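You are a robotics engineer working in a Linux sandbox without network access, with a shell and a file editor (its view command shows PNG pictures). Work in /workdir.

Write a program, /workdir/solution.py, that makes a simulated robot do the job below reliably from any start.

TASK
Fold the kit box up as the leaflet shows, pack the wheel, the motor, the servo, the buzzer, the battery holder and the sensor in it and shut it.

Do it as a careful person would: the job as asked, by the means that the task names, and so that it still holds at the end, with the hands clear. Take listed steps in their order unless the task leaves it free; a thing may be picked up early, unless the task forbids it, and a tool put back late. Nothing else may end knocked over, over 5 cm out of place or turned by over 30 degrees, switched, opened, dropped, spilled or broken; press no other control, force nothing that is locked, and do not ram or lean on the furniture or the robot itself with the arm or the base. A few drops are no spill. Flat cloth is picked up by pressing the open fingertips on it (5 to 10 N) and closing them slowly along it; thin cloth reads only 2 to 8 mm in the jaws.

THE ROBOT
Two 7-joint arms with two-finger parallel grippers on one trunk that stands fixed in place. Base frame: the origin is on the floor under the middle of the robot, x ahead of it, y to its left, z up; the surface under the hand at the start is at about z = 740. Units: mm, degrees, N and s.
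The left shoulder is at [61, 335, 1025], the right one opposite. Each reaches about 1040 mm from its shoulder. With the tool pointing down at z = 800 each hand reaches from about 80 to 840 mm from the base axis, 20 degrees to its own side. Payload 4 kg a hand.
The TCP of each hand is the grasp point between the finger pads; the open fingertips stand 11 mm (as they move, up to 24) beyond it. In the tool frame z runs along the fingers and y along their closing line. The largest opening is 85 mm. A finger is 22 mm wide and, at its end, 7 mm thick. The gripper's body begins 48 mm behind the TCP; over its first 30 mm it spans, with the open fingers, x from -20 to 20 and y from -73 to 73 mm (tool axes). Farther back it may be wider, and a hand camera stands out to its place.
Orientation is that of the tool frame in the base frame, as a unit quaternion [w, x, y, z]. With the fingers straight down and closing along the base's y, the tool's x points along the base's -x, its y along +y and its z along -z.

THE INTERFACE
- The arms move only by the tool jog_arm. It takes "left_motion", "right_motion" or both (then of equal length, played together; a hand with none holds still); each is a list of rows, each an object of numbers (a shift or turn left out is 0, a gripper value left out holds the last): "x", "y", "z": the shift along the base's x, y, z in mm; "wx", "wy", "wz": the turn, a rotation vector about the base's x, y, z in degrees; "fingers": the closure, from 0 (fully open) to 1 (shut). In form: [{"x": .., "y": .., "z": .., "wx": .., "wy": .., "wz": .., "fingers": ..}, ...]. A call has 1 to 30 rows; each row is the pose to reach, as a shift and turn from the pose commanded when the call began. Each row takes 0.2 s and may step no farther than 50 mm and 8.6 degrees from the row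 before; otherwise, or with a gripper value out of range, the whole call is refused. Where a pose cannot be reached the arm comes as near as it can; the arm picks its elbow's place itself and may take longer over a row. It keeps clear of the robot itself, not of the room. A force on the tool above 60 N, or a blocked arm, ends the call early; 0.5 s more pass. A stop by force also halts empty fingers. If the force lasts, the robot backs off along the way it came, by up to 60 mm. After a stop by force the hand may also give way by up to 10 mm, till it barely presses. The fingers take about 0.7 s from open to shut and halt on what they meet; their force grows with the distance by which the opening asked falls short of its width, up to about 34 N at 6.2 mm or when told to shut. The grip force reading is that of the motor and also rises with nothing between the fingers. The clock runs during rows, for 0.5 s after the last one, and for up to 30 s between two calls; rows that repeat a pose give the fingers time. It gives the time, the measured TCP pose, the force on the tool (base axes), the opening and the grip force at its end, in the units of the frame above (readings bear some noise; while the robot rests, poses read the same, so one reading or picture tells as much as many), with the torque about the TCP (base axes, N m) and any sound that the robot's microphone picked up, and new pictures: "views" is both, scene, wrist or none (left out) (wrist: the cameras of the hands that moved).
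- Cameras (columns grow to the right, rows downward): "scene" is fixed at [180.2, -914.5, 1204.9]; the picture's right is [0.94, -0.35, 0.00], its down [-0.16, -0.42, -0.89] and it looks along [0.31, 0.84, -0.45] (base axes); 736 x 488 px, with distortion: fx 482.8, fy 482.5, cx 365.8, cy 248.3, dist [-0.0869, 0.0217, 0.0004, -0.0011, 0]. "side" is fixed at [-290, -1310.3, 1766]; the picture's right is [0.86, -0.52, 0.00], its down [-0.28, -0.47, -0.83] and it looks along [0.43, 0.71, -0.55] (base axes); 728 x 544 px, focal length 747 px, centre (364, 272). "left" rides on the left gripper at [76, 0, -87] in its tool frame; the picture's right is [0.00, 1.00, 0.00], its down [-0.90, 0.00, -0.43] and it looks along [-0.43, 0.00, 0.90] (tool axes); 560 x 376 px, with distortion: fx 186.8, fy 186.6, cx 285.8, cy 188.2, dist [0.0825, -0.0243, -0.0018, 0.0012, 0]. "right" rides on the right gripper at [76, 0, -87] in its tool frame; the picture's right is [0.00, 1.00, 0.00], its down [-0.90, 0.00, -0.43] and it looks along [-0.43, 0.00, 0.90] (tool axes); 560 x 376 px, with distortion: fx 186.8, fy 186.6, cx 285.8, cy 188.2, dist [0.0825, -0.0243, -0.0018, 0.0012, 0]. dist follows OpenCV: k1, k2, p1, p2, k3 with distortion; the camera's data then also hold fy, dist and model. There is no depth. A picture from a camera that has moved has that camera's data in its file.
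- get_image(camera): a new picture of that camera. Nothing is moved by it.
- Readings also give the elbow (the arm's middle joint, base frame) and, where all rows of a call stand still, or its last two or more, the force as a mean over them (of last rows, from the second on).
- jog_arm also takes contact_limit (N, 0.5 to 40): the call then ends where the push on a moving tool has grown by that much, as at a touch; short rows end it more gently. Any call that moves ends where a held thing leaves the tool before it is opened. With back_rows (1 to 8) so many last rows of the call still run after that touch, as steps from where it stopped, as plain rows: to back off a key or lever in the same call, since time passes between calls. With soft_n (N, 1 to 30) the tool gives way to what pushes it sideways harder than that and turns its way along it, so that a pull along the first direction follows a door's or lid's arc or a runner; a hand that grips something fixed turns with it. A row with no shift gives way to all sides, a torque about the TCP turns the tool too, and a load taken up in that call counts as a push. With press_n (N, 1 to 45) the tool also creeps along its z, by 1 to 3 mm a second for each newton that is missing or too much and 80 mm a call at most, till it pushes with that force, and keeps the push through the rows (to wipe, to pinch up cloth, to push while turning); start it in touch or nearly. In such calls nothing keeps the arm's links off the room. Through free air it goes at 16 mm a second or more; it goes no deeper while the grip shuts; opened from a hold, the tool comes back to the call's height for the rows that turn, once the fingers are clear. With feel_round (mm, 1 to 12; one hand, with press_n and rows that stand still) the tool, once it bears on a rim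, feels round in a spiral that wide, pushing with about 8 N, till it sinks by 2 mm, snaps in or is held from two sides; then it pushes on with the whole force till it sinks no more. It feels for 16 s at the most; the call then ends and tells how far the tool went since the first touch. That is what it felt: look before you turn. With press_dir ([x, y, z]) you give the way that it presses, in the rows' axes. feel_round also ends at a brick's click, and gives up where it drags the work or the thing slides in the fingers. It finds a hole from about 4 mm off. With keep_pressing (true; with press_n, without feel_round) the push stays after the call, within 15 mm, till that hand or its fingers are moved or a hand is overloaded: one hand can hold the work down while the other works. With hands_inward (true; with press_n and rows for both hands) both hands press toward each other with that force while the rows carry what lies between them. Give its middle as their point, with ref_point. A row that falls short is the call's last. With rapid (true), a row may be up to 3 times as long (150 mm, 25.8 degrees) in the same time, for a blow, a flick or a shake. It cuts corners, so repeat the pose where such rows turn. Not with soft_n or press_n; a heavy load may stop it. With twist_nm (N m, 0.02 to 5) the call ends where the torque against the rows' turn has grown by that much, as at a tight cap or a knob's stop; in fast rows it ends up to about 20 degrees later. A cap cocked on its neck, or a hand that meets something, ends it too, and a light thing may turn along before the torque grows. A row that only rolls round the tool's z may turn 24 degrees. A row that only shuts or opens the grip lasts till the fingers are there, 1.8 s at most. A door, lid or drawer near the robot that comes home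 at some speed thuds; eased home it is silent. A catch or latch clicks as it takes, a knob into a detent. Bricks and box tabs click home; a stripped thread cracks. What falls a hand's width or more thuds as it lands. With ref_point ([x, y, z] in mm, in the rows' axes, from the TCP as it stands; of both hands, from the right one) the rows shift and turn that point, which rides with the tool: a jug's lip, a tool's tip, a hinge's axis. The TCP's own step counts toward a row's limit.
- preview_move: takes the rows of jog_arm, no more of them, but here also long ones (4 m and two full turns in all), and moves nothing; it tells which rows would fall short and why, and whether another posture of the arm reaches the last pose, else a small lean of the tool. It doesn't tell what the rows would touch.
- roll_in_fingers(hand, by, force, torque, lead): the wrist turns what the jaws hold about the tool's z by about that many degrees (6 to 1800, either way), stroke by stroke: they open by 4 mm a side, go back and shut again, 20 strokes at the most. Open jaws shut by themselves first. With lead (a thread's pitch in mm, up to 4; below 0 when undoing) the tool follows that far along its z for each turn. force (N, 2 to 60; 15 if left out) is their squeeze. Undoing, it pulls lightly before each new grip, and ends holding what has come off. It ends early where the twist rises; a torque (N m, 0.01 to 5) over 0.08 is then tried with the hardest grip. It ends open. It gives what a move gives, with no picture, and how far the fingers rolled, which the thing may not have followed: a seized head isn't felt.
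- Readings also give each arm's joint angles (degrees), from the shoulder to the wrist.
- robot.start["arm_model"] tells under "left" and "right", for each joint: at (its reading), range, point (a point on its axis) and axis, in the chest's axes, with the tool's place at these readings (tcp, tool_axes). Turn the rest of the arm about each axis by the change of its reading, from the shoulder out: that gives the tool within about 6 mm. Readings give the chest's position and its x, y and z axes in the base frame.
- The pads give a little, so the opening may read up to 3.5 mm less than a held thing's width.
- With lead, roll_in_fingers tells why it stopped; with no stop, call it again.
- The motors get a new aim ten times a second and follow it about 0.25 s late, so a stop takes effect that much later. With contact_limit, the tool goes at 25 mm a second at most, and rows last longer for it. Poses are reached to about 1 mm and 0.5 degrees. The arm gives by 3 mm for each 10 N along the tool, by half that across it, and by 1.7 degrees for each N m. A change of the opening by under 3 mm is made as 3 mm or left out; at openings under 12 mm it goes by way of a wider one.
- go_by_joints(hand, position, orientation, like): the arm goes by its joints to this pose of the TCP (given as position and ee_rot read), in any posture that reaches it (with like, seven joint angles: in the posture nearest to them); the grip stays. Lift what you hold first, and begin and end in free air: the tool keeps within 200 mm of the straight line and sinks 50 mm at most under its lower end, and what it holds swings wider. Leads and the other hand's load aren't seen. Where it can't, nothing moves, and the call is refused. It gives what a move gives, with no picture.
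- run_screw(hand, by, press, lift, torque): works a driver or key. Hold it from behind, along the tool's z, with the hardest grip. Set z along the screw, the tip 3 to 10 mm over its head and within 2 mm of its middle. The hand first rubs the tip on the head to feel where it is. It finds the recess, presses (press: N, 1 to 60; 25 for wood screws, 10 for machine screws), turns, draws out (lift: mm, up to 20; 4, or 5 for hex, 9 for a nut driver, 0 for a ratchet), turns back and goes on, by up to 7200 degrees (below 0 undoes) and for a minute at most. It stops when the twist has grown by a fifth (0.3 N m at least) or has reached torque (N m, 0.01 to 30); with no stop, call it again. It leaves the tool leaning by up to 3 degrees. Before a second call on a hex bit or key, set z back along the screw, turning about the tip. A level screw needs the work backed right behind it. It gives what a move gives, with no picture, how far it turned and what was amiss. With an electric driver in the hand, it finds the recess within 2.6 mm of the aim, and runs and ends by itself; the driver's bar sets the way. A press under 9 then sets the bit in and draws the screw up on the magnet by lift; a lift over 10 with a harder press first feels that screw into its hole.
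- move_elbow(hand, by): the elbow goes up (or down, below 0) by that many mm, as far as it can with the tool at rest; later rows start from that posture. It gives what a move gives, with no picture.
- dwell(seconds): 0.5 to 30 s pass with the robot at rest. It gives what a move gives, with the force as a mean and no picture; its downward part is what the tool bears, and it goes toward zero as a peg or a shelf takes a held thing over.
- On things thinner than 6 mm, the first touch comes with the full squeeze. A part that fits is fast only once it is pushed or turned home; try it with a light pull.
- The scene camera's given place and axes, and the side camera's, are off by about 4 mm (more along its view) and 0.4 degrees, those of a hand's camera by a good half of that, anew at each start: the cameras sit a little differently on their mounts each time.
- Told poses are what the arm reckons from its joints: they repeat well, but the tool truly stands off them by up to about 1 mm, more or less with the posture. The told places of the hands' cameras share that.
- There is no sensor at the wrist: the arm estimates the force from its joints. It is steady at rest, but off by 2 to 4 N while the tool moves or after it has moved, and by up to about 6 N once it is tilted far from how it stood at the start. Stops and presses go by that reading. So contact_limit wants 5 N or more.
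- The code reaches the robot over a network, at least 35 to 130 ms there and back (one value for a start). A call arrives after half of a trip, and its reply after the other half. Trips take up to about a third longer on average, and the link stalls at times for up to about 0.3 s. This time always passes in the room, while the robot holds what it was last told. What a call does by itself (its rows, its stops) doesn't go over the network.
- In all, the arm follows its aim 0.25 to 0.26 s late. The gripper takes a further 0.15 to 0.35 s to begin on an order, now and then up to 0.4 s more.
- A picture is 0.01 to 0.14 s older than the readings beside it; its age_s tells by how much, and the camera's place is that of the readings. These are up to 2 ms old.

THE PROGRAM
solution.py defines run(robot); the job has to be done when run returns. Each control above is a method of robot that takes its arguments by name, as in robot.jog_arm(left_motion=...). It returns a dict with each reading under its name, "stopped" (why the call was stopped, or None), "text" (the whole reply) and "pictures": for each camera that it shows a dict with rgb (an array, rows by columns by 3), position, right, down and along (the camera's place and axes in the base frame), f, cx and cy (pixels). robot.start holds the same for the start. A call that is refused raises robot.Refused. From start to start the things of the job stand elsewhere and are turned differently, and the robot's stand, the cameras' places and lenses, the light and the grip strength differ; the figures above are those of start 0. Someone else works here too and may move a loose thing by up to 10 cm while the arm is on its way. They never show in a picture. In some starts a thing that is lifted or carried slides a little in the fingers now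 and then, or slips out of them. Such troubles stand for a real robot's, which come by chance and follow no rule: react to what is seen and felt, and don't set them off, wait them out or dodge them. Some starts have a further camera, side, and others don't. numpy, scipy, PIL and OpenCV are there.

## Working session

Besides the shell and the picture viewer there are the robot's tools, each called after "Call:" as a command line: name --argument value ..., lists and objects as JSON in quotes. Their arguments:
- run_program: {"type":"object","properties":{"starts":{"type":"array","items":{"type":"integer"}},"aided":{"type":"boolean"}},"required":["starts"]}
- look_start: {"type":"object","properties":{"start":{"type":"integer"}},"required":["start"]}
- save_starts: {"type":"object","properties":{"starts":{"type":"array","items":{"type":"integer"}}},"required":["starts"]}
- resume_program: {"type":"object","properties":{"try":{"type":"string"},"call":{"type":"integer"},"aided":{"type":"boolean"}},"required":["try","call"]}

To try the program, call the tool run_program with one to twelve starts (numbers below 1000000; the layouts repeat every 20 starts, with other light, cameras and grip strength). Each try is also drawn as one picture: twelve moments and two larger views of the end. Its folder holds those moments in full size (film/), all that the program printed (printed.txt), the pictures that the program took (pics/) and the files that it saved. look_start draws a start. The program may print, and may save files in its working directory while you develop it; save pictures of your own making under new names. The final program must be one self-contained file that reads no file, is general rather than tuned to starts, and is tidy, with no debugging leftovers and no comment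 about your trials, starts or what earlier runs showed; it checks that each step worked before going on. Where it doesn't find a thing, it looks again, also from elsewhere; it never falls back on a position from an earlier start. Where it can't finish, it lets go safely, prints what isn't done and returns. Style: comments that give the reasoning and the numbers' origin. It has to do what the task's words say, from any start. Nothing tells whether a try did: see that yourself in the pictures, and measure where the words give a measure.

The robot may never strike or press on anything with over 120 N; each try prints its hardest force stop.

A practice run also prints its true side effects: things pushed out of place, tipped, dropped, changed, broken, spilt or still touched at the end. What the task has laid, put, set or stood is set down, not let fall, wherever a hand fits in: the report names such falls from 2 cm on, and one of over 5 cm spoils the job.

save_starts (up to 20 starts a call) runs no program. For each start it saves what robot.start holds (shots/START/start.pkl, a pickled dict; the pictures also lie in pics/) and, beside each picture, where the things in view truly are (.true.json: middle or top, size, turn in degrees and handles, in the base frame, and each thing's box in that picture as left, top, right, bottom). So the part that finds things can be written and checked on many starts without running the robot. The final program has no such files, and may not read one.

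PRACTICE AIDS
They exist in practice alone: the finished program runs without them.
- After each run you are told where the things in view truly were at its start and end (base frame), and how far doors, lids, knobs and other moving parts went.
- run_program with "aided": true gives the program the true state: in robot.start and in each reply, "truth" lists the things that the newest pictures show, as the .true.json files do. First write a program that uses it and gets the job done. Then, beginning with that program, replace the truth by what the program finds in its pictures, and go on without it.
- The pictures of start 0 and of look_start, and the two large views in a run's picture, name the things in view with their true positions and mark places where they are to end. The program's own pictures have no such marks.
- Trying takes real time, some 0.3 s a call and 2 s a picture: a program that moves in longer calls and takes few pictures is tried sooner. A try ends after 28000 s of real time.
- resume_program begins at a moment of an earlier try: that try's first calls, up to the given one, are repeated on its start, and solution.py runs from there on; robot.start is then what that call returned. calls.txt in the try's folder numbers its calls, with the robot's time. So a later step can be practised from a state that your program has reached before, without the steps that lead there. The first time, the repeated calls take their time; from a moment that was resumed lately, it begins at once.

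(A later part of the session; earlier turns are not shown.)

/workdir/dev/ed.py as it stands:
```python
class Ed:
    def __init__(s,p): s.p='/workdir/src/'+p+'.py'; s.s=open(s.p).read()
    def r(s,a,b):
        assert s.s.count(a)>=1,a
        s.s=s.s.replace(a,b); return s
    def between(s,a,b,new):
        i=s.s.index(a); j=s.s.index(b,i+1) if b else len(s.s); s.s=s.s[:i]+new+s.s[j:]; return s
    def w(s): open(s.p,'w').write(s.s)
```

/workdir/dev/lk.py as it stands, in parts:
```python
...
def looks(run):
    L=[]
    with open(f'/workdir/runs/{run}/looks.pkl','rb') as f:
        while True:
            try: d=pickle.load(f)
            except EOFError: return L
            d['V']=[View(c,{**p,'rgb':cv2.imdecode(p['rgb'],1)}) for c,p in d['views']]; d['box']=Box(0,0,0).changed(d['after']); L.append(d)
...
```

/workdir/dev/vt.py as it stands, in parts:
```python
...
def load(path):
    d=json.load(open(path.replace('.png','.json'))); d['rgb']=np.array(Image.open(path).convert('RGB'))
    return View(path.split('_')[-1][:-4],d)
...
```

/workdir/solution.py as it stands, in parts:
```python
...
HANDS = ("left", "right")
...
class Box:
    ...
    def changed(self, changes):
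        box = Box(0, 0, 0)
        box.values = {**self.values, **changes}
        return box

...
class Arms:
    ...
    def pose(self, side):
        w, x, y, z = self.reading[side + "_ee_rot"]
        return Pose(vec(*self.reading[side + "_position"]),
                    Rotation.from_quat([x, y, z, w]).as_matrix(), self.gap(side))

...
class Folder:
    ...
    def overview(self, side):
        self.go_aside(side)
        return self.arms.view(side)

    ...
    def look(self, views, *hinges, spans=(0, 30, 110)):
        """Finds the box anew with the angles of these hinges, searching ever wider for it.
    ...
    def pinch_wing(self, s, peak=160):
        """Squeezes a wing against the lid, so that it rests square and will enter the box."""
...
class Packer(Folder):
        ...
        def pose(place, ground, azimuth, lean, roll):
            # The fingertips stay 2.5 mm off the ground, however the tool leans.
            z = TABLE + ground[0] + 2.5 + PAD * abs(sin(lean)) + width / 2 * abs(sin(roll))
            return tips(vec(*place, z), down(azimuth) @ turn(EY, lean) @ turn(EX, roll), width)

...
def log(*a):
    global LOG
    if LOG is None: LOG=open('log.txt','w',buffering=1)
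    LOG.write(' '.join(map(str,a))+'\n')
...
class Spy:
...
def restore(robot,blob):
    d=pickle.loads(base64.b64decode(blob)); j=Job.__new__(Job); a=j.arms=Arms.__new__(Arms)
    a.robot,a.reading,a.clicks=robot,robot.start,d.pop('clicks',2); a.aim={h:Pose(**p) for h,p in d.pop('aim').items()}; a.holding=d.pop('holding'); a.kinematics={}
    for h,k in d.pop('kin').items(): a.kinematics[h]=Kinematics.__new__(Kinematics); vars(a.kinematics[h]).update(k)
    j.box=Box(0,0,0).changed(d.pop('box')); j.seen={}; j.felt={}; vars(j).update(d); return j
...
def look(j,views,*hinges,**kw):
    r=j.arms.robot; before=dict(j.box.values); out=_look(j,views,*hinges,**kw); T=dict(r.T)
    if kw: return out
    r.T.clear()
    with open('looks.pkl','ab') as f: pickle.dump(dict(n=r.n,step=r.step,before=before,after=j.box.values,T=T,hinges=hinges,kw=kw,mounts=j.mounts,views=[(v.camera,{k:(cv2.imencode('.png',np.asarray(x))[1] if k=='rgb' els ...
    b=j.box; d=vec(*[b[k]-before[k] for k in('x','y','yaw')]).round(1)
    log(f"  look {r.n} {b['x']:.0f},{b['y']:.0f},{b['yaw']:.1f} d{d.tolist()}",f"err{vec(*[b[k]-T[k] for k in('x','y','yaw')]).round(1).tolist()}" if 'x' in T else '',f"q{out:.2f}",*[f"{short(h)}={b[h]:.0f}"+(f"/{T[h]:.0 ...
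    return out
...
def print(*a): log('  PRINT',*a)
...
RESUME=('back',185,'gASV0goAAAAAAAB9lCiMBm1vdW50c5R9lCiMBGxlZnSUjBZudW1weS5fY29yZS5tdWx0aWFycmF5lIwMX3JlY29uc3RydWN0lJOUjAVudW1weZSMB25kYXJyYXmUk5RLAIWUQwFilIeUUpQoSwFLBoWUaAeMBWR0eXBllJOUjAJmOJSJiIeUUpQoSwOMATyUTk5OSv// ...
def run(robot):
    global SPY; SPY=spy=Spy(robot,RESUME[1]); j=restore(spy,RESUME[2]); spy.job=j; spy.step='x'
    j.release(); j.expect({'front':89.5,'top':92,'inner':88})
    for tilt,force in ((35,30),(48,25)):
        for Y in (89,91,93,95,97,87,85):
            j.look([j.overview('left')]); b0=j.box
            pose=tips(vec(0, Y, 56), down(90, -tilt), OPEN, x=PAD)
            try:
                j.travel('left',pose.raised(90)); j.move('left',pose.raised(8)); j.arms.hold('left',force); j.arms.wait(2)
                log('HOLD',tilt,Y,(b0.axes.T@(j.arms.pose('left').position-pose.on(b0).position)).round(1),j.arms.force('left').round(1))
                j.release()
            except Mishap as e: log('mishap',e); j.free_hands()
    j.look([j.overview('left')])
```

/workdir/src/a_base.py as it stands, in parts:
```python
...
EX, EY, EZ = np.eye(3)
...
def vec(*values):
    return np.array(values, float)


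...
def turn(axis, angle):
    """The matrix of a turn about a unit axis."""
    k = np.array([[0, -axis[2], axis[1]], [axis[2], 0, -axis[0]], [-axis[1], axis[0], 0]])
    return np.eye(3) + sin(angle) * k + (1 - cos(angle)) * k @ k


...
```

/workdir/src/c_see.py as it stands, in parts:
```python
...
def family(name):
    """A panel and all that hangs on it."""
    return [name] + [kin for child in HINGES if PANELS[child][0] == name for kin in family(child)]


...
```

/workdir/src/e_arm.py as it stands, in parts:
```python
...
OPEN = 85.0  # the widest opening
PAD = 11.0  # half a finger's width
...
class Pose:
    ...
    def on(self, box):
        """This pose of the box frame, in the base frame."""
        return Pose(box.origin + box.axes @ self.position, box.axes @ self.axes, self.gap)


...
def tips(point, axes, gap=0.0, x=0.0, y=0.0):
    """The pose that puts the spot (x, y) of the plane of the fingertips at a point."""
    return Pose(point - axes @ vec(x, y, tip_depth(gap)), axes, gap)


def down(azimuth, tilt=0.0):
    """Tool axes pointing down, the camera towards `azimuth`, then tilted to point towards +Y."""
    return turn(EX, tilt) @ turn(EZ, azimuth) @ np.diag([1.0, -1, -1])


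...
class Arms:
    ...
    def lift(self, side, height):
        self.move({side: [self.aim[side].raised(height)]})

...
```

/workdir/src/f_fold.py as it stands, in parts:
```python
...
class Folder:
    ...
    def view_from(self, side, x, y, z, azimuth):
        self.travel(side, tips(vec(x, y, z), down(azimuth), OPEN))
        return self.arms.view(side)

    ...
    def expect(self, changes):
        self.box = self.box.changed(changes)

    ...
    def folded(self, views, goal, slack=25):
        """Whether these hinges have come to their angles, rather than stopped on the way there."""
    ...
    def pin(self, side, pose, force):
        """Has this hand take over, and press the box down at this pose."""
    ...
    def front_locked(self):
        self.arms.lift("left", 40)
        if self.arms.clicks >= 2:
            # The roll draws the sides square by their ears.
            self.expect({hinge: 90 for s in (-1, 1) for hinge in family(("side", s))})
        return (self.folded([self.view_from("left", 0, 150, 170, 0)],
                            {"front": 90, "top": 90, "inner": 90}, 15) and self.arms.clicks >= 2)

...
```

Call:
resume_program --try "069_start9" --call 185 --aided true

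```text
start 9: the program ran to its end; ended at 747 s after 206 calls; force stops 0; side effects: none; picture: runs/070_start9/film.png
truly, at the start (base frame, mm): kit box middle [462.0, -133.0, 741.0], turned 175.0 degrees; wheel middle [343.0, 239.0, 758.0], turned 80.0 degrees; kit box inside top [462.0, -135.0, 743.0], turned 175.0 degrees; motor middle [433.0, 225.0, 760.0], turned 172.0 degrees; servo middle [448.0, 303.0, 759.0], turned 167.0 degrees; buzzer middle [358.0, 322.0, 758.0], turned 165.0 degrees; battery holder middle [528.0, 207.0, 758.0], turned 168.0 degrees; sensor middle [543.0, 286.0, 758.0], turned 173.0 degrees; box leaflet middle [750.0, -75.0, 873.0], turned -96.0 degrees; kit box left side middle [585.0, -144.0, 741.0], turned to 0.0 degrees (shut 90.0, open 0.0); kit box left front ear middle [595.0, -27.0, 741.0], turned to -0.0 degrees (shut 90.0, open 0.0); kit box front wall middle [472.0, -15.0, 741.0], turned to -0.0 degrees (shut 90.0, open 0.0); kit box wall top middle [475.0, 14.0, 741.0], turned to -0.0 degrees (shut 90.0, open 0.0); kit box inner wall middle [478.0, 44.0, 741.0], turned to -0.0 degrees (shut 90.0, open 0.0); kit box left back ear middle [574.0, -261.0, 741.0], turned to 0.0 degrees (shut 90.0, open 0.0); kit box back wall middle [452.0, -251.0, 741.0], turned to -0.0 degrees (shut 90.0, open 0.0)
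truly, at the end (base frame, mm): kit box middle [443.0, -85.0, 742.0], turned 179.0 degrees; wheel middle [343.0, 239.0, 758.0], turned 80.0 degrees; kit box inside top [443.0, -86.0, 743.0], turned 179.0 degrees; motor middle [433.0, 225.0, 760.0], turned 172.0 degrees; servo middle [448.0, 303.0, 759.0], turned 167.0 degrees; buzzer middle [358.0, 322.0, 758.0], turned 165.0 degrees; battery holder middle [528.0, 207.0, 758.0], turned 168.0 degrees; sensor middle [543.0, 286.0, 758.0], turned 173.0 degrees; kit box wall top middle [446.0, 4.0, 794.0], turned to 94.9 degrees (shut 90.0, open 0.0); kit box inner wall middle [445.0, 0.0, 768.0], turned to 84.4 degrees (shut 90.0, open 0.0); kit box front wall middle [446.0, 7.0, 768.0], turned to 89.5 degrees (shut 90.0, open 0.0); kit box lid middle [438.0, -316.0, 742.0], turned to -0.4 degrees (shut 90.0, open 0.0); kit box left front ear middle [513.0, 2.0, 768.0], turned to 89.6 degrees (shut 90.0, open 0.0); kit box back wall middle [440.0, -203.0, 742.0], turned to 0.4 degrees (shut 90.0, open 0.0); kit box left back ear middle [508.0, -177.0, 768.0], turned to 84.6 degrees (shut 90.0, open 0.0); kit box right back ear middle [374.0, -174.0, 768.0], turned to 84.7 degrees (shut 90.0, open 0.0)
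truly, parts that move: kit box left side turns from 90 (shut) to 0 (open) degrees: 0 at the start, 0 to 153.8 on the way, 90.1 at the end; kit box left front ear turns from 90 (shut) to 0 (open) degrees: -0 at the start, -54.6 to 147.7 on the way, 89.6 at the end; kit box front wall turns from 90 (shut) to 0 (open) degrees: -0 at the start, -0 to 90.5 on the way, 89.5 at the end; kit box wall top turns from 90 (shut) to 0 (open) degrees: -0 at the start, -0 to 98.2 on the way, 94.9 at the end; kit box inner wall turns from 90 (shut) to 0 (open) degrees: -0 at the start, -0.7 to 109.2 on the way, 84.4 at the end; kit box left back ear turns from 90 (shut) to 0 (open) degrees: 0 at the start, -54.6 to 147.8 on the way, 84.6 at the end; kit box back wall turns from 90 (shut) to 0 (open) degrees: -0 at the start, -3.2 to 0.5 on the way, 0.4 at the end; kit box right back ear turns from 90 (shut) to 0 (open) degrees: 0 at the start, -27.9 to 147.9 on the way, 84.7 at the end
```

```bash
cd /workdir && cut -c1-110 runs/070_start9/log.txt
```

```text
  look 192 444,-140,-2.1 d[-1.0, -1.1, -0.0] err[-1.1, -1.2, -0.1] q0.86 (ear-- 85) (ear+- 85)
HOLD 35 89 [ 0.1 -0.6 -1.3] [-0.5 -0.9 29.6]
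  look 206 444,-139,-2.0 d[-0.3, 0.8, 0.0] err[-0.4, -1.3, -0.0] q0.89 (inner 85) (ear-- 85) (ear+- 85)
HOLD 35 91 [-1.2 -0.2 -1.4] [-1.2  0.8 30. ]
  look 220 442,-138,-1.9 d[-1.1, 1.7, 0.1] err[-0.6, -0.7, 0.1] q0.88 (ear-- 85) (ear+- 85)
HOLD 35 93 [-0.7  0.3 -2.3] [-2.7  1.6 28.8]
  look 234 443,-137,-1.9 d[0.1, 0.4, 0.0] err[-0.5, -0.3, 0.1] q0.86 (ear-- 85) (ear+- 85)
HOLD 35 95 [-0.1  3.4 -8.7] [-1.6  4.2 28.8]
  STOP 242 stopped in row 3 (left hand): the held thing left the tool; the commanded pose is now the measured 
  look 249 443,-139,-1.9 d[0.2, -1.2, -0.0] err[-0.3, -0.5, 0.1] q0.88 (ear-- 85) (ear+- 85)
HOLD 35 97 [ -0.1   4.4 -10.7] [-1.   4.4 29.6]
  STOP 257 stopped in row 3 (left hand): the held thing left the tool; the commanded pose is now the measured 
  look 264 443,-140,-1.9 d[-0.1, -1.0, -0.0] err[-0.4, -0.5, 0.1] q0.88 (ear-- 85) (ear+- 85)
HOLD 35 87 [ 0.4 -0.  -1.6] [-0.9  0.5 30.1]
  look 278 442,-139,-1.9 d[-0.8, 0.8, 0.1] err[-1.1, -0.7, 0.1] q0.88 (inner 84) (ear-- 85) (ear+- 85)
HOLD 35 85 [  1.4  -1.4 -32.6] [-0.5 -0.1 30.6]
  look 292 442,-118,-2.0 d[0.1, 20.4, -0.1] err[-1.0, -1.3, 0.0] q0.91 (inner 84) (ear-- 85) (ear+- 85)
HOLD 48 89 [-0.2 -1.5 -1.5] [-1.   0.2 25. ]
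  look 306 442,-118,-1.9 d[-0.3, 0.6, 0.1] err[-0.3, -0.7, 0.1] q0.88 (inner 85) (ear+- 85)
HOLD 48 91 [-0.6 -0.4 -1.1] [-0.7  0.2 25.3]
  look 320 442,-117,-1.8 d[-0.1, 0.5, 0.1] err[-0.4, -0.1, 0.2] q0.85 (ear+- 85)
HOLD 48 93 [ 0.1  0.4 -2.5] [-0.3  0.2 25.2]
  look 334 442,-118,-1.8 d[0.0, -0.5, 0.1] err[-0.4, -1.6, 0.2] q0.87 (ear+- 85)
HOLD 48 95 [ -1.2   1.6 -56.3] [-2.7  3.1 13.7]
  look 348 441,-130,-1.7 d[-0.2, -12.2, 0.0] err[-0.6, 0.2, 0.3] q0.85 (ear-- 85) (ear+- 85)
  STOP 353 stopped in row 3 (left hand): the held thing left the tool; the commanded pose is now the measured 
HOLD 48 97 [ -1.3   2.3 -31.9] [-0.3  0.5 -0.3]
  look 363 441,-141,-1.6 d[-0.8, -11.5, 0.1] err[-1.4, -1.2, 0.4] q0.88 (ear-- 85) (ear+- 85)
HOLD 48 87 [  0.4   2.1 -31.6] [-3.2  8.5 22.9]
  look 377 442,-112,-1.4 d[1.4, 29.7, 0.3] err[-1.0, -0.6, -0.4] q0.93 (inner 84) (ear-- 85) (ear+- 85)
HOLD 48 85 [  1.5   1.8 -30.8] [-2.8  6.9 25. ]
  look 391 443,-86,-1.4 d[0.6, 25.8, -0.0] err[-0.4, -0.8, -0.4] q0.90 (inner 84) (ear+- 85)
```

```bash
cd /workdir && sed -i 's/for Y in (89,91,93,95,97,87,85):/for Y in (91,95,87,97,85):/; s/pose=tips(vec(0, Y, 56), down(90, -tilt), OPEN, x=PAD)/pose=tips(vec(0, Y, 56), turn(EZ,3.5)@down(90, -tilt), OPEN, x=PAD)/' solution.py
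```

```text
(no output)
```

Call:
resume_program --try "069_start9" --call 185 --aided true

```text
start 9: the program ran to its end; ended at 653 s after 153 calls; force stops 0; side effects: none; picture: runs/071_start9/film.png
truly, at the start (base frame, mm): kit box middle [462.0, -133.0, 741.0], turned 175.0 degrees; wheel middle [343.0, 239.0, 758.0], turned 80.0 degrees; kit box inside top [462.0, -135.0, 743.0], turned 175.0 degrees; motor middle [433.0, 225.0, 760.0], turned 172.0 degrees; servo middle [448.0, 303.0, 759.0], turned 167.0 degrees; buzzer middle [358.0, 322.0, 758.0], turned 165.0 degrees; battery holder middle [528.0, 207.0, 758.0], turned 168.0 degrees; sensor middle [543.0, 286.0, 758.0], turned 173.0 degrees; box leaflet middle [750.0, -75.0, 873.0], turned -96.0 degrees; kit box left side middle [585.0, -144.0, 741.0], turned to 0.0 degrees (shut 90.0, open 0.0); kit box left front ear middle [595.0, -27.0, 741.0], turned to -0.0 degrees (shut 90.0, open 0.0); kit box front wall middle [472.0, -15.0, 741.0], turned to -0.0 degrees (shut 90.0, open 0.0); kit box wall top middle [475.0, 14.0, 741.0], turned to -0.0 degrees (shut 90.0, open 0.0); kit box inner wall middle [478.0, 44.0, 741.0], turned to -0.0 degrees (shut 90.0, open 0.0); kit box left back ear middle [574.0, -261.0, 741.0], turned to 0.0 degrees (shut 90.0, open 0.0); kit box back wall middle [452.0, -251.0, 741.0], turned to -0.0 degrees (shut 90.0, open 0.0)
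truly, at the end (base frame, mm): kit box middle [445.0, -154.0, 742.0], turned 179.0 degrees; wheel middle [343.0, 239.0, 758.0], turned 80.0 degrees; kit box inside top [445.0, -156.0, 743.0], turned 179.0 degrees; motor middle [433.0, 225.0, 760.0], turned 172.0 degrees; servo middle [448.0, 303.0, 759.0], turned 167.0 degrees; buzzer middle [358.0, 322.0, 758.0], turned 165.0 degrees; battery holder middle [528.0, 207.0, 758.0], turned 168.0 degrees; sensor middle [543.0, 286.0, 758.0], turned 173.0 degrees; kit box wall top middle [447.0, -65.0, 794.0], turned to 94.1 degrees (shut 90.0, open 0.0); kit box inner wall middle [447.0, -69.0, 768.0], turned to 85.1 degrees (shut 90.0, open 0.0); kit box front wall middle [447.0, -62.0, 768.0], turned to 89.5 degrees (shut 90.0, open 0.0); kit box right back ear middle [376.0, -243.0, 768.0], turned to 85.1 degrees (shut 90.0, open 0.0); kit box left back ear middle [510.0, -246.0, 768.0], turned to 85.0 degrees (shut 90.0, open 0.0); kit box back wall middle [442.0, -272.0, 742.0], turned to -0.1 degrees (shut 90.0, open 0.0); kit box lid middle [440.0, -385.0, 741.0], turned to 0.1 degrees (shut 90.0, open 0.0); kit box right side middle [348.0, -152.0, 768.0], turned to 89.8 degrees (shut 90.0, open 0.0)
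truly, parts that move: kit box left side turns from 90 (shut) to 0 (open) degrees: 0 at the start, 0 to 90.2 on the way, 90.2 at the end; kit box left front ear turns from 90 (shut) to 0 (open) degrees: -0 at the start, -0 to 90.1 on the way, 89.6 at the end; kit box front wall turns from 90 (shut) to 0 (open) degrees: -0 at the start, -0 to 90.5 on the way, 89.5 at the end; kit box wall top turns from 90 (shut) to 0 (open) degrees: -0 at the start, -0 to 94.6 on the way, 94.1 at the end; kit box inner wall turns from 90 (shut) to 0 (open) degrees: -0 at the start, -0 to 89.7 on the way, 85.1 at the end; kit box left back ear turns from 90 (shut) to 0 (open) degrees: 0 at the start, 0 to 85.3 on the way, 85 at the end; kit box back wall turns from 90 (shut) to 0 (open) degrees: -0 at the start, -0.2 to 0.4 on the way, -0.1 at the end; kit box right back ear turns from 90 (shut) to 0 (open) degrees: 85.4 at the start, 85.1 to 85.4 on the way, 85.1 at the end
```

```bash
cd /workdir && cut -c1-70 runs/071_start9/log.txt
```

```text
  look 192 444,-140,-2.0 d[-0.9, -0.6, 0.0] err[-1.0, -0.7, -0.0] q0.8
HOLD 35 91 [-0.6 -1.3 -2.2] [-1.2  0.7 29.9]
  look 206 444,-140,-2.1 d[0.1, -0.1, -0.0] err[0.0, -0.9, -0.1] q0.86
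HOLD 35 95 [-4.1  0.6 -4.7] [-3.2  2.3 29.9]
  STOP 214 stopped in row 3 (left hand): the held thing left the tool;
  look 221 444,-140,-2.1 d[-0.1, 0.1, -0.0] err[-0.1, -0.7, -0.1] q0.8
HOLD 35 87 [ 6.1 -2.5 -5.6] [ 0.   0.2 30.6]
  STOP 229 stopped in row 3 (left hand): the held thing left the tool;
  look 236 443,-140,-2.3 d[-0.4, 0.2, -0.2] err[-0.5, -0.6, -0.3] q0.8
HOLD 35 97 [-2.9  2.3 -8.7] [-2.7  4.9 29.6]
  STOP 244 stopped in row 3 (left hand): the held thing left the tool;
  look 251 443,-140,-2.1 d[-0.1, -0.4, 0.1] err[-0.6, -0.9, -0.1] q0.8
HOLD 35 85 [12.  -3.5 -7.6] [ 3.5 -1.4 29.8]
  look 265 444,-140,-2.3 d[0.7, -0.0, -0.2] err[-0.9, -0.9, -0.3] q0.8
HOLD 48 91 [-2.4 -0.8 -2.1] [-2.4  0.1 24.2]
  look 279 443,-140,-2.3 d[-0.8, 0.4, -0.0] err[-0.7, -1.5, -0.3] q0.8
HOLD 48 95 [-3.7 -1.3 -4.9] [-2.2  0.4 24.4]
  STOP 287 stopped in row 3 (left hand): the held thing left the tool;
  look 294 444,-141,-2.3 d[0.2, -1.4, -0.0] err[-0.4, -0.9, -0.3] q0.8
HOLD 48 87 [ 4.2 -3.7 -4.2] [-0.5  0.6 26.2]
  STOP 302 stopped in row 3 (left hand): the held thing left the tool;
  look 309 443,-141,-2.4 d[-0.3, -0.0, -0.1] err[-0.7, -0.9, -0.4] q0.
HOLD 48 97 [ -0.7   0.4 -56.2] [-5.   7.1 25.1]
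  look 323 444,-154,-1.2 d[1.0, -13.4, 1.2] err[-0.7, -0.4, -0.2] q0.8
HOLD 48 85 [ 4.2 -2.8 -4.6] [-0.5  0.4 24.9]
  STOP 331 stopped in row 3 (left hand): the held thing left the tool;
  look 338 444,-155,-1.2 d[-0.1, -0.5, -0.0] err[-0.8, -0.9, -0.2] q0.
```

```bash
cd /workdir && python3 - <<'E'
import sys; sys.path.insert(0,'dev')
from ed import Ed
e=Ed('f_fold')
e.r('''        """Pins the locked front wall with the open left fingers, leaning away from the lid."""
        self.pin("left", tips(vec(0, 88.5, 56), down(90, -tilt), OPEN, x=PAD), force)
''','''        """Pins the locked front wall with the open left fingers, leaning away from the lid.

        Its top is only 7 mm wide.  Set a little askew, one of the fingers is sure to land on it.
        """
        axes = turn(EZ, 3.5) @ down(90, -tilt)
        self.pin("left", tips(vec(0, 90, 56), axes, OPEN, x=PAD), force)
''')
e.r("pose.on(self.box).position[2] - 8:","pose.on(self.box).position[2] - 15:")
e.between('    def front_locked(self):','    # ---- steps 7','''    def front_locked(self):
        self.arms.lift("left", 40)
        views = [self.view_from("left", 0, 150, 170, 0)]
        locked = {"front": 89.5, "top": 94, "inner": 85}
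        if not (self.folded(views, locked, 15) and self.arms.clicks >= 2):
            return False
        # The tabs fix the roll's angles, and the roll draws the sides square by their ears.
        self.expect({hinge: 90 for s in (-1, 1) for hinge in family(("side", s))} | locked)
        return True

''')
e.w()
E
for s in 6 7 10 3; do echo == $s; sed -n '/^# shift/,/^# pack-bat/p' runs/069_start$s/log.txt | cut -c1-130; done
```

```text
== 6
# shift call 231 t=506 real 347
  look 245 457,-195,0.1 d[1.7, -0.4, 0.1] err[-0.3, -0.4, 0.1] q0.89 (front 90)
# wing+ call 245 t=532 real 360
  look 248 457,-195,0.1 d[-0.2, 0.1, -0.0] err[-0.5, -0.3, 0.1] q0.86 (front 90)
  look 257 456,-195,0.2 d[-0.1, 0.0, 0.1] err[-1.6, 1.7, 0.2] q0.83 (front 90)
  look 269 456,-195,0.5 d[-0.3, 0.4, 0.2] err[-1.9, 2.1, 0.5] q0.66 wing+=69/70 (front 90) (flap -8)
  look 282 447,-200,-5.8 d[-8.8, -4.9, -6.3] err[-1.7, 2.2, 0.2] q0.63 wing+=91/103 (front 90) (flap -8) (ear+- 86)
# wing- call 282 t=618 real 436
  look 294 448,-200,-5.8 d[1.0, 0.2, 0.0] err[-2.7, 1.4, 0.2] q0.63 wing-=69/71 (front 90) (flap -8) (ear+- 86)
  look 307 450,-199,-5.8 d[-0.0, 0.0, 0.0] err[-2.5, 2.2, 0.2] q0.53 wing-=107/159 (front 90) (flap -8) (ear+- 86)
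  CHECK FAILED 307
  look 320 460,-193,0.6 d[10.2, 5.9, 6.4] err[-2.3, 8.1, 0.6] q0.60 wing-=98/103 (front 90) (flap -8) (ear-- 86) (ear+- 86)
# flap call 320 t=700 real 524
  look 334 460,-201,0.3 d[0.2, -0.6, -0.3] err[-1.2, -0.5, 0.3] q0.76 flap=54/57 (front 90) (lid 36) (ear-- 85)
# pack-bat call 334 t=731 real 551
== 7
# shift call 215 t=502 real 358
  look 229 454,-195,-0.1 d[-0.9, 0.3, -0.1] err[-0.9, -0.7, -0.1] q0.96
# wing+ call 229 t=530 real 371
  look 232 454,-195,-0.2 d[0.1, -0.5, -0.1] err[-0.8, -1.2, -0.2] q0.91
  look 241 455,-196,0.0 d[1.3, -0.6, 0.2] err[-0.5, 1.3, 0.0] q0.85
  look 253 456,-195,0.3 d[0.1, 0.8, 0.3] err[-1.4, 1.1, 0.3] q0.67 wing+=69/70 (flap -9)
  look 266 451,-198,-3.3 d[-0.0, -0.0, -0.0] err[-0.5, 1.2, 0.7] q0.72 wing+=79/139 (flap -9) (ear+- 86)
# wing- call 266 t=621 real 448
  look 278 451,-198,-3.6 d[0.4, -0.4, -0.3] err[-1.0, 0.8, 0.4] q0.70 wing-=71/71 (flap -9) (ear+- 86)
  look 291 452,-198,-3.2 d[0.0, -0.0, -0.0] err[-0.6, 1.2, -0.2] q0.76 wing-=92/157 (flap -6) (ear+- 86)
# flap call 291 t=677 real 498
  look 305 453,-198,-3.5 d[0.0, -0.0, -0.0] err[0.1, 0.6, -0.5] q0.91 flap=57/59 (ear+- 86)
# pack-bat call 305 t=705 real 527
== 10
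# shift call 215 t=480 real 352
  look 229 455,-194,-0.2 d[0.1, 0.7, -0.2] err[-0.9, -0.3, -0.2] q0.90
# wing+ call 229 t=506 real 367
  look 232 455,-194,-0.2 d[0.2, 0.2, 0.0] err[-0.7, -0.1, -0.2] q0.90
  look 241 456,-197,-0.0 d[0.7, -3.1, 0.2] err[-1.0, -1.2, -0.0] q0.83
  look 253 456,-196,0.0 d[0.1, 1.0, 0.0] err[-0.8, 0.8, 0.0] q0.70 wing+=68/70 (flap -9)
  STOP 261 stopped in row 1 (right hand): the held thing left the tool; the commanded pose is now the measured one
  look 267 452,-200,-3.3 d[-0.1, -0.0, -0.0] err[-1.0, 0.2, -0.3] q0.70 wing+=82/145 (flap -9) (ear+- 86)
# wing- call 267 t=594 real 440
  look 279 453,-201,-3.6 d[0.7, -1.0, -0.3] err[-1.3, -0.8, -0.6] q0.72 wing-=71/71 (flap -9) (ear+- 86)
  look 292 454,-201,-3.5 d[0.1, -0.2, -0.0] err[-0.0, -0.6, -0.5] q0.63 wing-=91/157 (flap -7) (ear+- 86)
# flap call 292 t=648 real 491
  look 306 453,-201,-3.5 d[-0.0, -0.0, 0.0] err[-2.0, -1.0, -0.5] q0.81 flap=54/59 (ear-- 86)
# pack-bat call 306 t=676 real 519
== 3
# shift call 215 t=482 real 345
  look 229 453,-195,-0.2 d[-2.2, -0.0, -0.2] err[-1.2, -0.0, -0.2] q0.90 (top 94) (inner 86) (lid 27)
# wing+ call 229 t=508 real 358
  look 232 453,-195,-0.2 d[0.0, -0.0, 0.0] err[-1.2, -0.1, -0.2] q0.93 (top 94) (inner 86) (lid 27)
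  look 241 455,-199,-0.2 d[2.5, -3.7, -0.0] err[0.4, -1.8, -0.2] q0.82 (top 94) (inner 86)
  look 253 456,-197,-0.1 d[0.4, 1.8, 0.0] err[-0.2, 0.0, -0.1] q0.68 wing+=68/70 (top 94) (inner 86) (flap -9)
  look 266 456,-201,-0.7 d[0.0, -0.3, 0.0] err[0.6, -3.1, 0.3] q0.60 wing+=92/160 (top 94) (inner 86) (flap -6) (ear-- 86)
# wing- call 266 t=593 real 425
  look 278 456,-199,-0.8 d[0.6, 2.3, -0.1] err[0.2, -0.7, 0.2] q0.73 wing-=71/71 (top 93) (inner 86) (flap -9) (ear-- 86)
  STOP 285 stopped in row 1 (right hand): the held thing left the tool; the commanded pose is now the measured one
  look 292 457,-199,-0.6 d[0.0, -0.0, -0.0] err[0.6, -0.5, -0.6] q0.64 wing-=93/160 (top 93) (inner 86) (flap -7) (ear-- 86)
# flap call 292 t=648 real 478
  look 306 457,-199,-0.8 d[-0.0, -0.0, 0.0] err[-0.2, -1.2, 0.2] q0.80 flap=56/60 (top 93) (inner 86) (lid 22)
# pack-bat call 306 t=677 real 505
```

```bash
cd /workdir && ./mkd wing- wing+ 069_start6 wing+; cat dev/vs.py
```

```text
# vs.py run cam x0 y0 x1 y1 scale cols [nmin nmax]
import sys,glob,cv2,numpy as np
run=glob.glob(f'/workdir/runs/{sys.argv[1]}*')[0]; cam=sys.argv[2]; x0,y0,x1,y1=map(int,sys.argv[3:7]); sc=float(sys.argv[7]); cols=int(sys.argv[8])
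lo,hi=(map(int,sys.argv[9:11]) if len(sys.argv)>9 else (0,9999))
fs=sorted(glob.glob(f'{run}/v*_{cam}.png'),key=lambda f:int(f.split('/v')[-1].split('_')[0])); ims=[]
for f in fs:
    n=int(f.split('/v')[-1].split('_')[0])
    if lo<=n<=hi:
        i=cv2.resize(cv2.imread(f)[y0:y1,x0:x1],None,fx=sc,fy=sc,interpolation=cv2.INTER_CUBIC); cv2.putText(i,str(n),(3,14),0,.5,(0,255,255),1); ims.append(i)
ims+=[ims[0]*0]*(-len(ims)%cols); cv2.imwrite('/workdir/v/m.png',np.vstack([np.hstack(ims[k:k+cols]) for k in range(0,len(ims),cols)]))resume at call 245
```

Call:
resume_program --try "069_start6" --call 245 --aided true

```text
start 6: the program ran to its end; ended at 625 s after 103 calls; force stops 0; side effects: kit box is still touched; picture: runs/072_start6/film.png
truly, at the start (base frame, mm): kit box middle [454.0, -112.0, 741.0], turned -158.0 degrees; wheel middle [541.0, 137.0, 758.0], turned 157.0 degrees; kit box inside top [454.0, -113.0, 743.0], turned -158.0 degrees; motor middle [575.0, 222.0, 760.0], turned -111.0 degrees; servo middle [503.0, 254.0, 759.0], turned -116.0 degrees; buzzer middle [464.0, 171.0, 758.0], turned -118.0 degrees; battery holder middle [614.0, 311.0, 758.0], turned -115.0 degrees; sensor middle [540.0, 342.0, 758.0], turned -110.0 degrees; kit box front wall middle [410.0, -2.0, 741.0], turned to -0.0 degrees (shut 90.0, open 0.0); kit box wall top middle [398.0, 26.0, 741.0], turned to -0.0 degrees (shut 90.0, open 0.0); kit box inner wall middle [387.0, 53.0, 741.0], turned to -0.0 degrees (shut 90.0, open 0.0); kit box right front ear middle [296.0, -48.0, 741.0], turned to -0.0 degrees (shut 90.0, open 0.0); kit box right side middle [339.0, -157.0, 741.0], turned to 0.0 degrees (shut 90.0, open 0.0); kit box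 left front ear middle [524.0, 43.0, 741.0], turned to -0.0 degrees (shut 90.0, open 0.0); kit box left side middle [568.0, -66.0, 741.0], turned to 0.0 degrees (shut 90.0, open 0.0); goods board middle [542.0, 246.0, 744.0], turned 157.0 degrees
truly, at the end (base frame, mm): kit box middle [459.0, -198.0, 741.0], turned -180.0 degrees; wheel middle [541.0, 137.0, 758.0], turned 157.0 degrees; kit box inside top [459.0, -200.0, 743.0], turned -180.0 degrees; motor middle [575.0, 222.0, 760.0], turned -111.0 degrees; servo middle [503.0, 254.0, 759.0], turned -116.0 degrees; buzzer middle [464.0, 171.0, 758.0], turned -118.0 degrees; battery holder middle [614.0, 311.0, 758.0], turned -115.0 degrees; sensor middle [540.0, 342.0, 758.0], turned -110.0 degrees; kit box inner wall middle [458.0, -114.0, 768.0], turned to 89.4 degrees (shut 90.0, open 0.0); kit box front wall middle [458.0, -106.0, 768.0], turned to 89.5 degrees (shut 90.0, open 0.0); kit box wall top middle [458.0, -110.0, 795.0], turned to 89.8 degrees (shut 90.0, open 0.0); kit box lid flap middle [460.0, -400.0, 958.0], turned to -8.9 degrees (shut 90.0, open 0.0); kit box right side middle [362.0, -199.0, 768.0], turned to 89.4 degrees (shut 90.0, open 0.0); kit box left side middle [555.0, -198.0, 768.0], turned to 89.9 degrees (shut 90.0, open 0.0); kit box right back ear middle [392.0, -289.0, 768.0], turned to 85.9 degrees (shut 90.0, open 0.0); kit box left back ear middle [526.0, -288.0, 768.0], turned to 86.4 degrees (shut 90.0, open 0.0)
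truly, parts that move: kit box front wall turns from 90 (shut) to 0 (open) degrees: -0 at the start, -0 to 90.5 on the way, 89.5 at the end; kit box wall top turns from 90 (shut) to 0 (open) degrees: -0 at the start, -0 to 98.3 on the way, 89.8 at the end; kit box inner wall turns from 90 (shut) to 0 (open) degrees: -0 at the start, -0.2 to 108.3 on the way, 89.4 at the end; kit box right front ear turns from 90 (shut) to 0 (open) degrees: -0 at the start, -32.1 to 146.8 on the way, 89.6 at the end; kit box right side turns from 90 (shut) to 0 (open) degrees: 0 at the start, 0 to 147.9 on the way, 89.4 at the end; kit box left front ear turns from 90 (shut) to 0 (open) degrees: -0 at the start, -47.9 to 148.8 on the way, 89.6 at the end; kit box left side turns from 90 (shut) to 0 (open) degrees: 0 at the start, 0 to 152 on the way, 89.9 at the end; kit box back wall turns from 90 (shut) to 0 (open) degrees: -0 at the start, -0.5 to 43 on the way, 41.8 at the end
```

```bash
cd /workdir && cut -c1-130 runs/072_start6/log.txt
```

```text
# wing+ call 245 t=0 real 0
    248 go_ e110 l[-2,0,0]g85 r[0,1,-1]g85 x=457 y=-195 yaw=0 flap=-1 top=90 inner=89 front=90 ear-+=90 ear++=90 lid=28 side-=90 s
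    251 jog e109 l[-2,0,0]g85 r[0,1,0]g85
  look 252 456,-195,0.1 d[-0.3, 0.3, 0.0] err[-0.5, -0.1, 0.1] q0.92 (front 90)
    255 go_ e97 l[-2,0,1]g85 r[0,1,-1]g85
    258 jog e99 l[-3,0,0]g0 r[0,1,-1]g85
    261 jog e79 l[-2,0,1]g0 r[0,1,0]g85
    264 jog e78 l[-9,10,34]g0 r[0,1,0]g85 y=-197
    267 jog e80 l[-4,3,34]g0 r[0,1,0]g85
    270 jog e80 l[-2,2,34]g0 r[0,1,0]g85
    273 go_ e80 l[-2,1,34]g0 r[-1,2,-1]g85
    276 jog e80 l[-2,2,34]g0 r[0,2,-2]g85
  look 277 457,-196,0.3 d[0.1, -1.1, 0.2] err[-1.5, 0.8, 0.3] q0.84 (front 90) (ear-- 86) (ear+- 86)
    280 go_ e80 l[-2,1,34]g0 r[0,0,-1]g85 ear--=86 ear+-=86
    283 jog e80 l[-2,1,34]g0 r[0,0,0]g85
    286 jog e80 l[-2,1,34]g0 r[-2,1,1]g85 wing+=0
    289 jog e80 l[-2,1,34]g0 r[-2,0,0]g3
    292 jog e80 l[-2,2,34]g0 r[1,-4,1]g4 flap=-21 lid=23 wing+=122
    295 dwe e80 l[-1,2,34]g0 r[1,-4,1]g4
    298 jog e80 l[-1,2,34]g0 r[1,-4,2]g3 flap=-9 wing+=74
    301 jog e80 l[-1,1,34]g0 r[0,-2,0]g25 lid=24 wing+=71
    304 jog e80 l[-1,1,33]g0 r[-1,-1,0]g25
    307 go_ e80 l[-1,1,34]g0 r[0,0,-1]g25
    310 jog e80 l[-1,1,34]g0 r[0,0,0]g85
  look 311 456,-195,0.7 d[-0.2, 1.1, 0.4] err[-2.7, 1.9, 0.7] q0.62 wing+=70/71 (front 90) (flap -9) (ear-- 86) (ear+- 87)
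    314 go_ e80 l[-1,1,34]g0 r[0,-1,0]g85 back=43
    317 jog e80 l[-2,1,34]g0 r[-1,-2,0]g42
    320 jog e80 l[-1,1,34]g0 r[1,-2,1]g42
    323 jog e80 l[-1,1,34]g0 r[1,-2,1]g39 lid=25 wing+=84
    326 jog e80 l[-2,1,34]g0 r[2,-1,0]g32 wing+=105
    329 jog e80 l[-2,1,33]g0 r[2,-4,0]g39 lid=27 wing+=126
    332 jog e80 l[-2,1,34]g0 r[4,-3,2]g22 wing+=144
    335 jog e80 l[-2,1,34]g0 r[1,-3,2]g14 wing+=162
    338 dwe e80 l[-2,1,34]g0 r[0,-3,2]g16 wing+=158
    341 jog e81 l[-1,0,34]g0 r[1,-1,-1]g46 back=42
    344 go_ e81 l[-1,0,34]g0 r[0,0,1]g46
    347 jog e81 l[-1,0,34]g0 r[-1,0,1]g85
  look 348 456,-197,0.7 d[-0.0, -0.1, 0.0] err[-2.8, 1.1, 0.7] q0.55 wing+=92/158 (front 90) (lid 27) (flap -9) (ear-- 86) (ear+- 
# finished 348 624.6 122
```

```bash
cd /workdir && ls runs/069_start6 | head -20; sed -n '268,283p' runs/069_start6/calls.txt | cut -c1-220; grep -n "askew\|- 15:" src/f_fold.py
```

```text
calls.txt
film
film.png
log.txt
looks.pkl
parts.pkl
pics
printed.txt
shut.pkl
solution.py
states.pkl
268 574.3 s jog_arm
269 574.3 s get_image
270 588.1 s go_by_joints
271 589.4 s jog_arm
272 590.6 s jog_arm
273 591.7 s jog_arm
274 592.7 s jog_arm
275 593.6 s jog_arm
276 595.0 s jog_arm
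277 596.3 s jog_arm
278 600.8 s dwell
279 603.2 s jog_arm
280 616.9 s go_by_joints
281 618.1 s jog_arm
282 618.2 s get_image
283 625.5 s go_by_joints
238:        if self.arms.pose(side).position[2] < pose.on(self.box).position[2] - 15:
250:        Its top is only 7 mm wide.  Set a little askew, one of the fingers is sure to land on it.
```

```bash
cd /workdir && cat > dev/mkat.py <<'E'
# mkat.py run step n : append a custom resume at look n (box from that look); experiment code is appended after
import sys,pickle
run,step,n=sys.argv[1],sys.argv[2],int(sys.argv[3])
with open(f'/workdir/runs/{run}/looks.pkl','rb') as f:
    while True:
        d=pickle.load(f)
        if d['n']==n: break
print(f"""
def begin(robot):
    global SPY; SPY=spy=Spy(robot,{n}); j=restore(spy,RESUME[2]); spy.job=j; spy.step='x'
    j.box=j.box.changed({ {k:float(v) for k,v in d['after'].items()}!r}); j.arms.aim={{h:j.arms.pose(h) for h in HANDS}}
    return j,spy
""")
E
./mkd '' '' 069_start6 wing+; python3 dev/mkat.py 069_start6 wing+ 269 >> solution.py; cat >> solution.py <<'E'
CAMS=('scene','right')
def run(robot):
    j,spy=begin(robot); j.arms.holding={'left':35}; spy.verbose=1; log(j.box['back'],j.box['lid'])
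    j.pinch_wing(1); spy.verbose=0; j.look([j.overview('right')],('wing',1))
E
```

```text
resume at call 245
```

Call:
resume_program --try "069_start6" --call 269 --aided true

```text
start 6: the program ran to its end; ended at 620 s after 33 calls; force stops 0; side effects: kit box is still touched; picture: runs/073_start6/film.png
truly, at the start (base frame, mm): kit box middle [454.0, -112.0, 741.0], turned -158.0 degrees; wheel middle [541.0, 137.0, 758.0], turned 157.0 degrees; kit box inside top [454.0, -113.0, 743.0], turned -158.0 degrees; motor middle [575.0, 222.0, 760.0], turned -111.0 degrees; servo middle [503.0, 254.0, 759.0], turned -116.0 degrees; buzzer middle [464.0, 171.0, 758.0], turned -118.0 degrees; battery holder middle [614.0, 311.0, 758.0], turned -115.0 degrees; sensor middle [540.0, 342.0, 758.0], turned -110.0 degrees; kit box front wall middle [410.0, -2.0, 741.0], turned to -0.0 degrees (shut 90.0, open 0.0); kit box wall top middle [398.0, 26.0, 741.0], turned to -0.0 degrees (shut 90.0, open 0.0); kit box inner wall middle [387.0, 53.0, 741.0], turned to -0.0 degrees (shut 90.0, open 0.0); kit box right front ear middle [296.0, -48.0, 741.0], turned to -0.0 degrees (shut 90.0, open 0.0); kit box right side middle [339.0, -157.0, 741.0], turned to 0.0 degrees (shut 90.0, open 0.0); kit box left front ear middle [524.0, 43.0, 741.0], turned to -0.0 degrees (shut 90.0, open 0.0); kit box left side middle [568.0, -66.0, 741.0], turned to 0.0 degrees (shut 90.0, open 0.0); goods board middle [542.0, 246.0, 744.0], turned 157.0 degrees
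truly, at the end (base frame, mm): kit box middle [458.0, -198.0, 741.0], turned 180.0 degrees; wheel middle [541.0, 137.0, 758.0], turned 157.0 degrees; kit box inside top [458.0, -200.0, 743.0], turned 180.0 degrees; motor middle [575.0, 222.0, 760.0], turned -111.0 degrees; servo middle [503.0, 254.0, 759.0], turned -116.0 degrees; buzzer middle [464.0, 171.0, 758.0], turned -118.0 degrees; battery holder middle [614.0, 311.0, 758.0], turned -115.0 degrees; sensor middle [540.0, 342.0, 758.0], turned -110.0 degrees; kit box inner wall middle [458.0, -114.0, 768.0], turned to 89.4 degrees (shut 90.0, open 0.0); kit box front wall middle [458.0, -107.0, 768.0], turned to 89.5 degrees (shut 90.0, open 0.0); kit box wall top middle [458.0, -110.0, 795.0], turned to 89.8 degrees (shut 90.0, open 0.0); kit box lid flap middle [457.0, -408.0, 954.0], turned to -8.3 degrees (shut 90.0, open 0.0); kit box right side middle [361.0, -198.0, 768.0], turned to 89.4 degrees (shut 90.0, open 0.0); kit box left side middle [554.0, -199.0, 768.0], turned to 89.9 degrees (shut 90.0, open 0.0); kit box left back ear middle [525.0, -289.0, 768.0], turned to 86.2 degrees (shut 90.0, open 0.0); kit box right back ear middle [390.0, -289.0, 768.0], turned to 85.7 degrees (shut 90.0, open 0.0)
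truly, parts that move: kit box front wall turns from 90 (shut) to 0 (open) degrees: -0 at the start, -0 to 89.5 on the way, 89.5 at the end; kit box wall top turns from 90 (shut) to 0 (open) degrees: -0 at the start, -0 to 89.8 on the way, 89.8 at the end; kit box inner wall turns from 90 (shut) to 0 (open) degrees: -0 at the start, -0 to 89.4 on the way, 89.4 at the end; kit box right front ear turns from 90 (shut) to 0 (open) degrees: -0 at the start, -0 to 89.6 on the way, 89.6 at the end; kit box right side turns from 90 (shut) to 0 (open) degrees: 0 at the start, 0 to 89.5 on the way, 89.4 at the end; kit box left front ear turns from 90 (shut) to 0 (open) degrees: -0 at the start, -0 to 89.6 on the way, 89.6 at the end; kit box left side turns from 90 (shut) to 0 (open) degrees: 0 at the start, 0 to 90 on the way, 89.9 at the end; kit box lid flap turns from 90 (shut) to 0 (open) degrees: -1.1 at the start, -20.5 to -1.1 on the way, -8.3 at the end
```

```bash
cd /workdir && cut -c1-200 runs/073_start6/log.txt
```

```text
40.74451562597426 22.22749619170257
    272 go_ e81 l[-2,1,34]g0 r[0,0,1]g85 x=458 y=-197 yaw=0 inner=89 front=90 top=90 side-=89 side+=90 ear+-=86 ear--=86 back=42
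    275 jog e81 l[-2,1,34]g0 r[1,0,1]g41
    278 jog e81 l[-2,1,34]g0 r[0,-2,2]g41 wing+=70 ear-+=90 ear++=90
    281 jog e81 l[-2,2,35]g0 r[2,-3,0]g41 wing+=84
    284 jog e81 l[-2,1,34]g0 r[3,-2,2]g31 wing+=102 flap=-8
    287 jog e81 l[-2,1,34]g0 r[5,-2,1]g32 wing+=121
    290 jog e81 l[-2,1,34]g0 r[5,-2,1]g23 wing+=141
    293 jog e81 l[-2,1,34]g0 r[2,-3,1]g14 wing+=160
    296 dwe e81 l[-2,1,34]g0 r[0,-3,1]g14
    299 jog e81 l[-2,0,34]g0 r[-1,-2,0]g45 back=40
  look 302 455,-196,0.2 d[-0.7, -1.2, -0.3] err[-2.6, 1.9, 0.2] q0.55 wing+=69/160 (front 90) (flap -8) (ear-- 86) (ear+- 86)
```

```bash
cd /workdir && ./mkd '' '' 069_start6 wing+; python3 dev/mkat.py 069_start6 wing+ 269 >> solution.py; cat >> solution.py <<'E'
CAMS=()
def run(robot):
    j,spy=begin(robot); j.arms.holding={'left':35}; time.sleep(11); spy.verbose=1
    j.pinch_wing(1); spy.verbose=0; j.folded([j.overview('right')],{('wing',1):91})
E
```

```text
resume at call 245
```

Call:
resume_program --try "069_start6" --call 269 --aided true

```text
start 6: the program ran to its end; ended at 629 s after 13 calls; force stops 0; side effects: kit box is still touched; picture: runs/074_start6/film.png
truly, at the start (base frame, mm): kit box middle [454.0, -112.0, 741.0], turned -158.0 degrees; wheel middle [541.0, 137.0, 758.0], turned 157.0 degrees; kit box inside top [454.0, -113.0, 743.0], turned -158.0 degrees; motor middle [575.0, 222.0, 760.0], turned -111.0 degrees; servo middle [503.0, 254.0, 759.0], turned -116.0 degrees; buzzer middle [464.0, 171.0, 758.0], turned -118.0 degrees; battery holder middle [614.0, 311.0, 758.0], turned -115.0 degrees; sensor middle [540.0, 342.0, 758.0], turned -110.0 degrees; kit box front wall middle [410.0, -2.0, 741.0], turned to -0.0 degrees (shut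 90.0, open 0.0); kit box wall top middle [398.0, 26.0, 741.0], turned to -0.0 degrees (shut 90.0, open 0.0); kit box inner wall middle [387.0, 53.0, 741.0], turned to -0.0 degrees (shut 90.0, open 0.0); kit box right front ear middle [296.0, -48.0, 741.0], turned to -0.0 degrees (shut 90.0, open 0.0); kit box right side middle [339.0, -157.0, 741.0], turned to 0.0 degrees (shut 90.0, open 0.0); kit box left front ear middle [524.0, 43.0, 741.0], turned to -0.0 degrees (shut 90.0, open 0.0); kit box left side middle [568.0, -66.0, 741.0], turned to 0.0 degrees (shut 90.0, open 0.0); goods board middle [542.0, 246.0, 744.0], turned 157.0 degrees
truly, at the end (base frame, mm): kit box middle [457.0, -198.0, 741.0], turned 179.0 degrees; wheel middle [541.0, 137.0, 758.0], turned 157.0 degrees; kit box inside top [457.0, -200.0, 743.0], turned 179.0 degrees; motor middle [575.0, 222.0, 760.0], turned -111.0 degrees; servo middle [503.0, 254.0, 759.0], turned -116.0 degrees; buzzer middle [464.0, 171.0, 758.0], turned -118.0 degrees; battery holder middle [614.0, 311.0, 758.0], turned -115.0 degrees; sensor middle [540.0, 342.0, 758.0], turned -110.0 degrees; kit box inner wall middle [458.0, -114.0, 768.0], turned to 89.4 degrees (shut 90.0, open 0.0); kit box front wall middle [458.0, -107.0, 768.0], turned to 89.5 degrees (shut 90.0, open 0.0); kit box wall top middle [458.0, -110.0, 795.0], turned to 89.8 degrees (shut 90.0, open 0.0); kit box left front ear middle [525.0, -111.0, 768.0], turned to 89.6 degrees (shut 90.0, open 0.0); kit box lid flap middle [455.0, -407.0, 955.0], turned to -8.3 degrees (shut 90.0, open 0.0); kit box right side middle [360.0, -198.0, 768.0], turned to 89.4 degrees (shut 90.0, open 0.0); kit box left side middle [554.0, -200.0, 768.0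], turned to 89.9 degrees (shut 90.0, open 0.0); kit box left back ear middle [523.0, -289.0, 768.0], turned to 86.2 degrees (shut 90.0, open 0.0)
truly, parts that move: kit box front wall turns from 90 (shut) to 0 (open) degrees: -0 at the start, -0 to 89.5 on the way, 89.5 at the end; kit box wall top turns from 90 (shut) to 0 (open) degrees: -0 at the start, -0 to 89.8 on the way, 89.8 at the end; kit box inner wall turns from 90 (shut) to 0 (open) degrees: -0 at the start, -0 to 89.4 on the way, 89.4 at the end; kit box right front ear turns from 90 (shut) to 0 (open) degrees: -0 at the start, -0 to -0 on the way, -0 at the end; kit box right side turns from 90 (shut) to 0 (open) degrees: 0 at the start, 0 to 89.5 on the way, 89.4 at the end; kit box left front ear turns from 90 (shut) to 0 (open) degrees: -0 at the start, -0 to 89.6 on the way, 89.6 at the end; kit box left side turns from 90 (shut) to 0 (open) degrees: 0 at the start, 0 to 89.9 on the way, 89.9 at the end; kit box lid flap turns from 90 (shut) to 0 (open) degrees: -8.5 at the start, -8.5 to -8.3 on the way, -8.3 at the end
```

```bash
cd /workdir && cut -c1-200 runs/074_start6/log.txt; cat runs/074_start6/calls.txt | tail -14
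```

```text
    270 go_ e81 l[-2,1,34]g0 r[-1,-3,-1]g85 x=458 y=-197 yaw=0 inner=89 front=90 top=90 ear++=90 side-=89 side+=90 ear+-=86 ear--=86
    271 jog e81 l[-2,1,34]g0 r[0,-3,0]g41
    272 jog e81 l[-2,1,34]g0 r[-2,-2,1]g41 wing+=70
    273 jog e81 l[-2,1,34]g0 r[1,-2,1]g41 wing+=83 flap=-8
    274 jog e81 l[-2,0,34]g0 r[1,-3,2]g31 wing+=98
    275 jog e81 l[-2,0,34]g0 r[3,-3,0]g31 wing+=120
    276 jog e81 l[-2,0,34]g0 r[4,-3,2]g23 wing+=140
    277 jog e81 l[-2,0,34]g0 r[2,-3,2]g14 wing+=160
    278 dwe e81 l[-2,0,34]g0 r[1,-4,4]g14
    279 jog e81 l[-2,0,34]g0 r[-1,-1,0]g46
  look 282 455,-196,-0.1 d[-0.0, 0.0, -0.0] err[-2.1, 1.8, 0.9] q0.62 wing+=92/160 (front 90) (flap -8) (ear-- 86) (ear+- 86)
269 574.3 s get_image
270 599.2 s go_by_joints
271 600.4 s jog_arm
272 601.6 s jog_arm
273 602.8 s jog_arm
274 603.7 s jog_arm
275 604.7 s jog_arm
276 606.0 s jog_arm
277 607.2 s jog_arm
278 611.8 s dwell
279 614.2 s jog_arm
280 627.9 s go_by_joints
281 629.2 s jog_arm
282 629.2 s get_image
```

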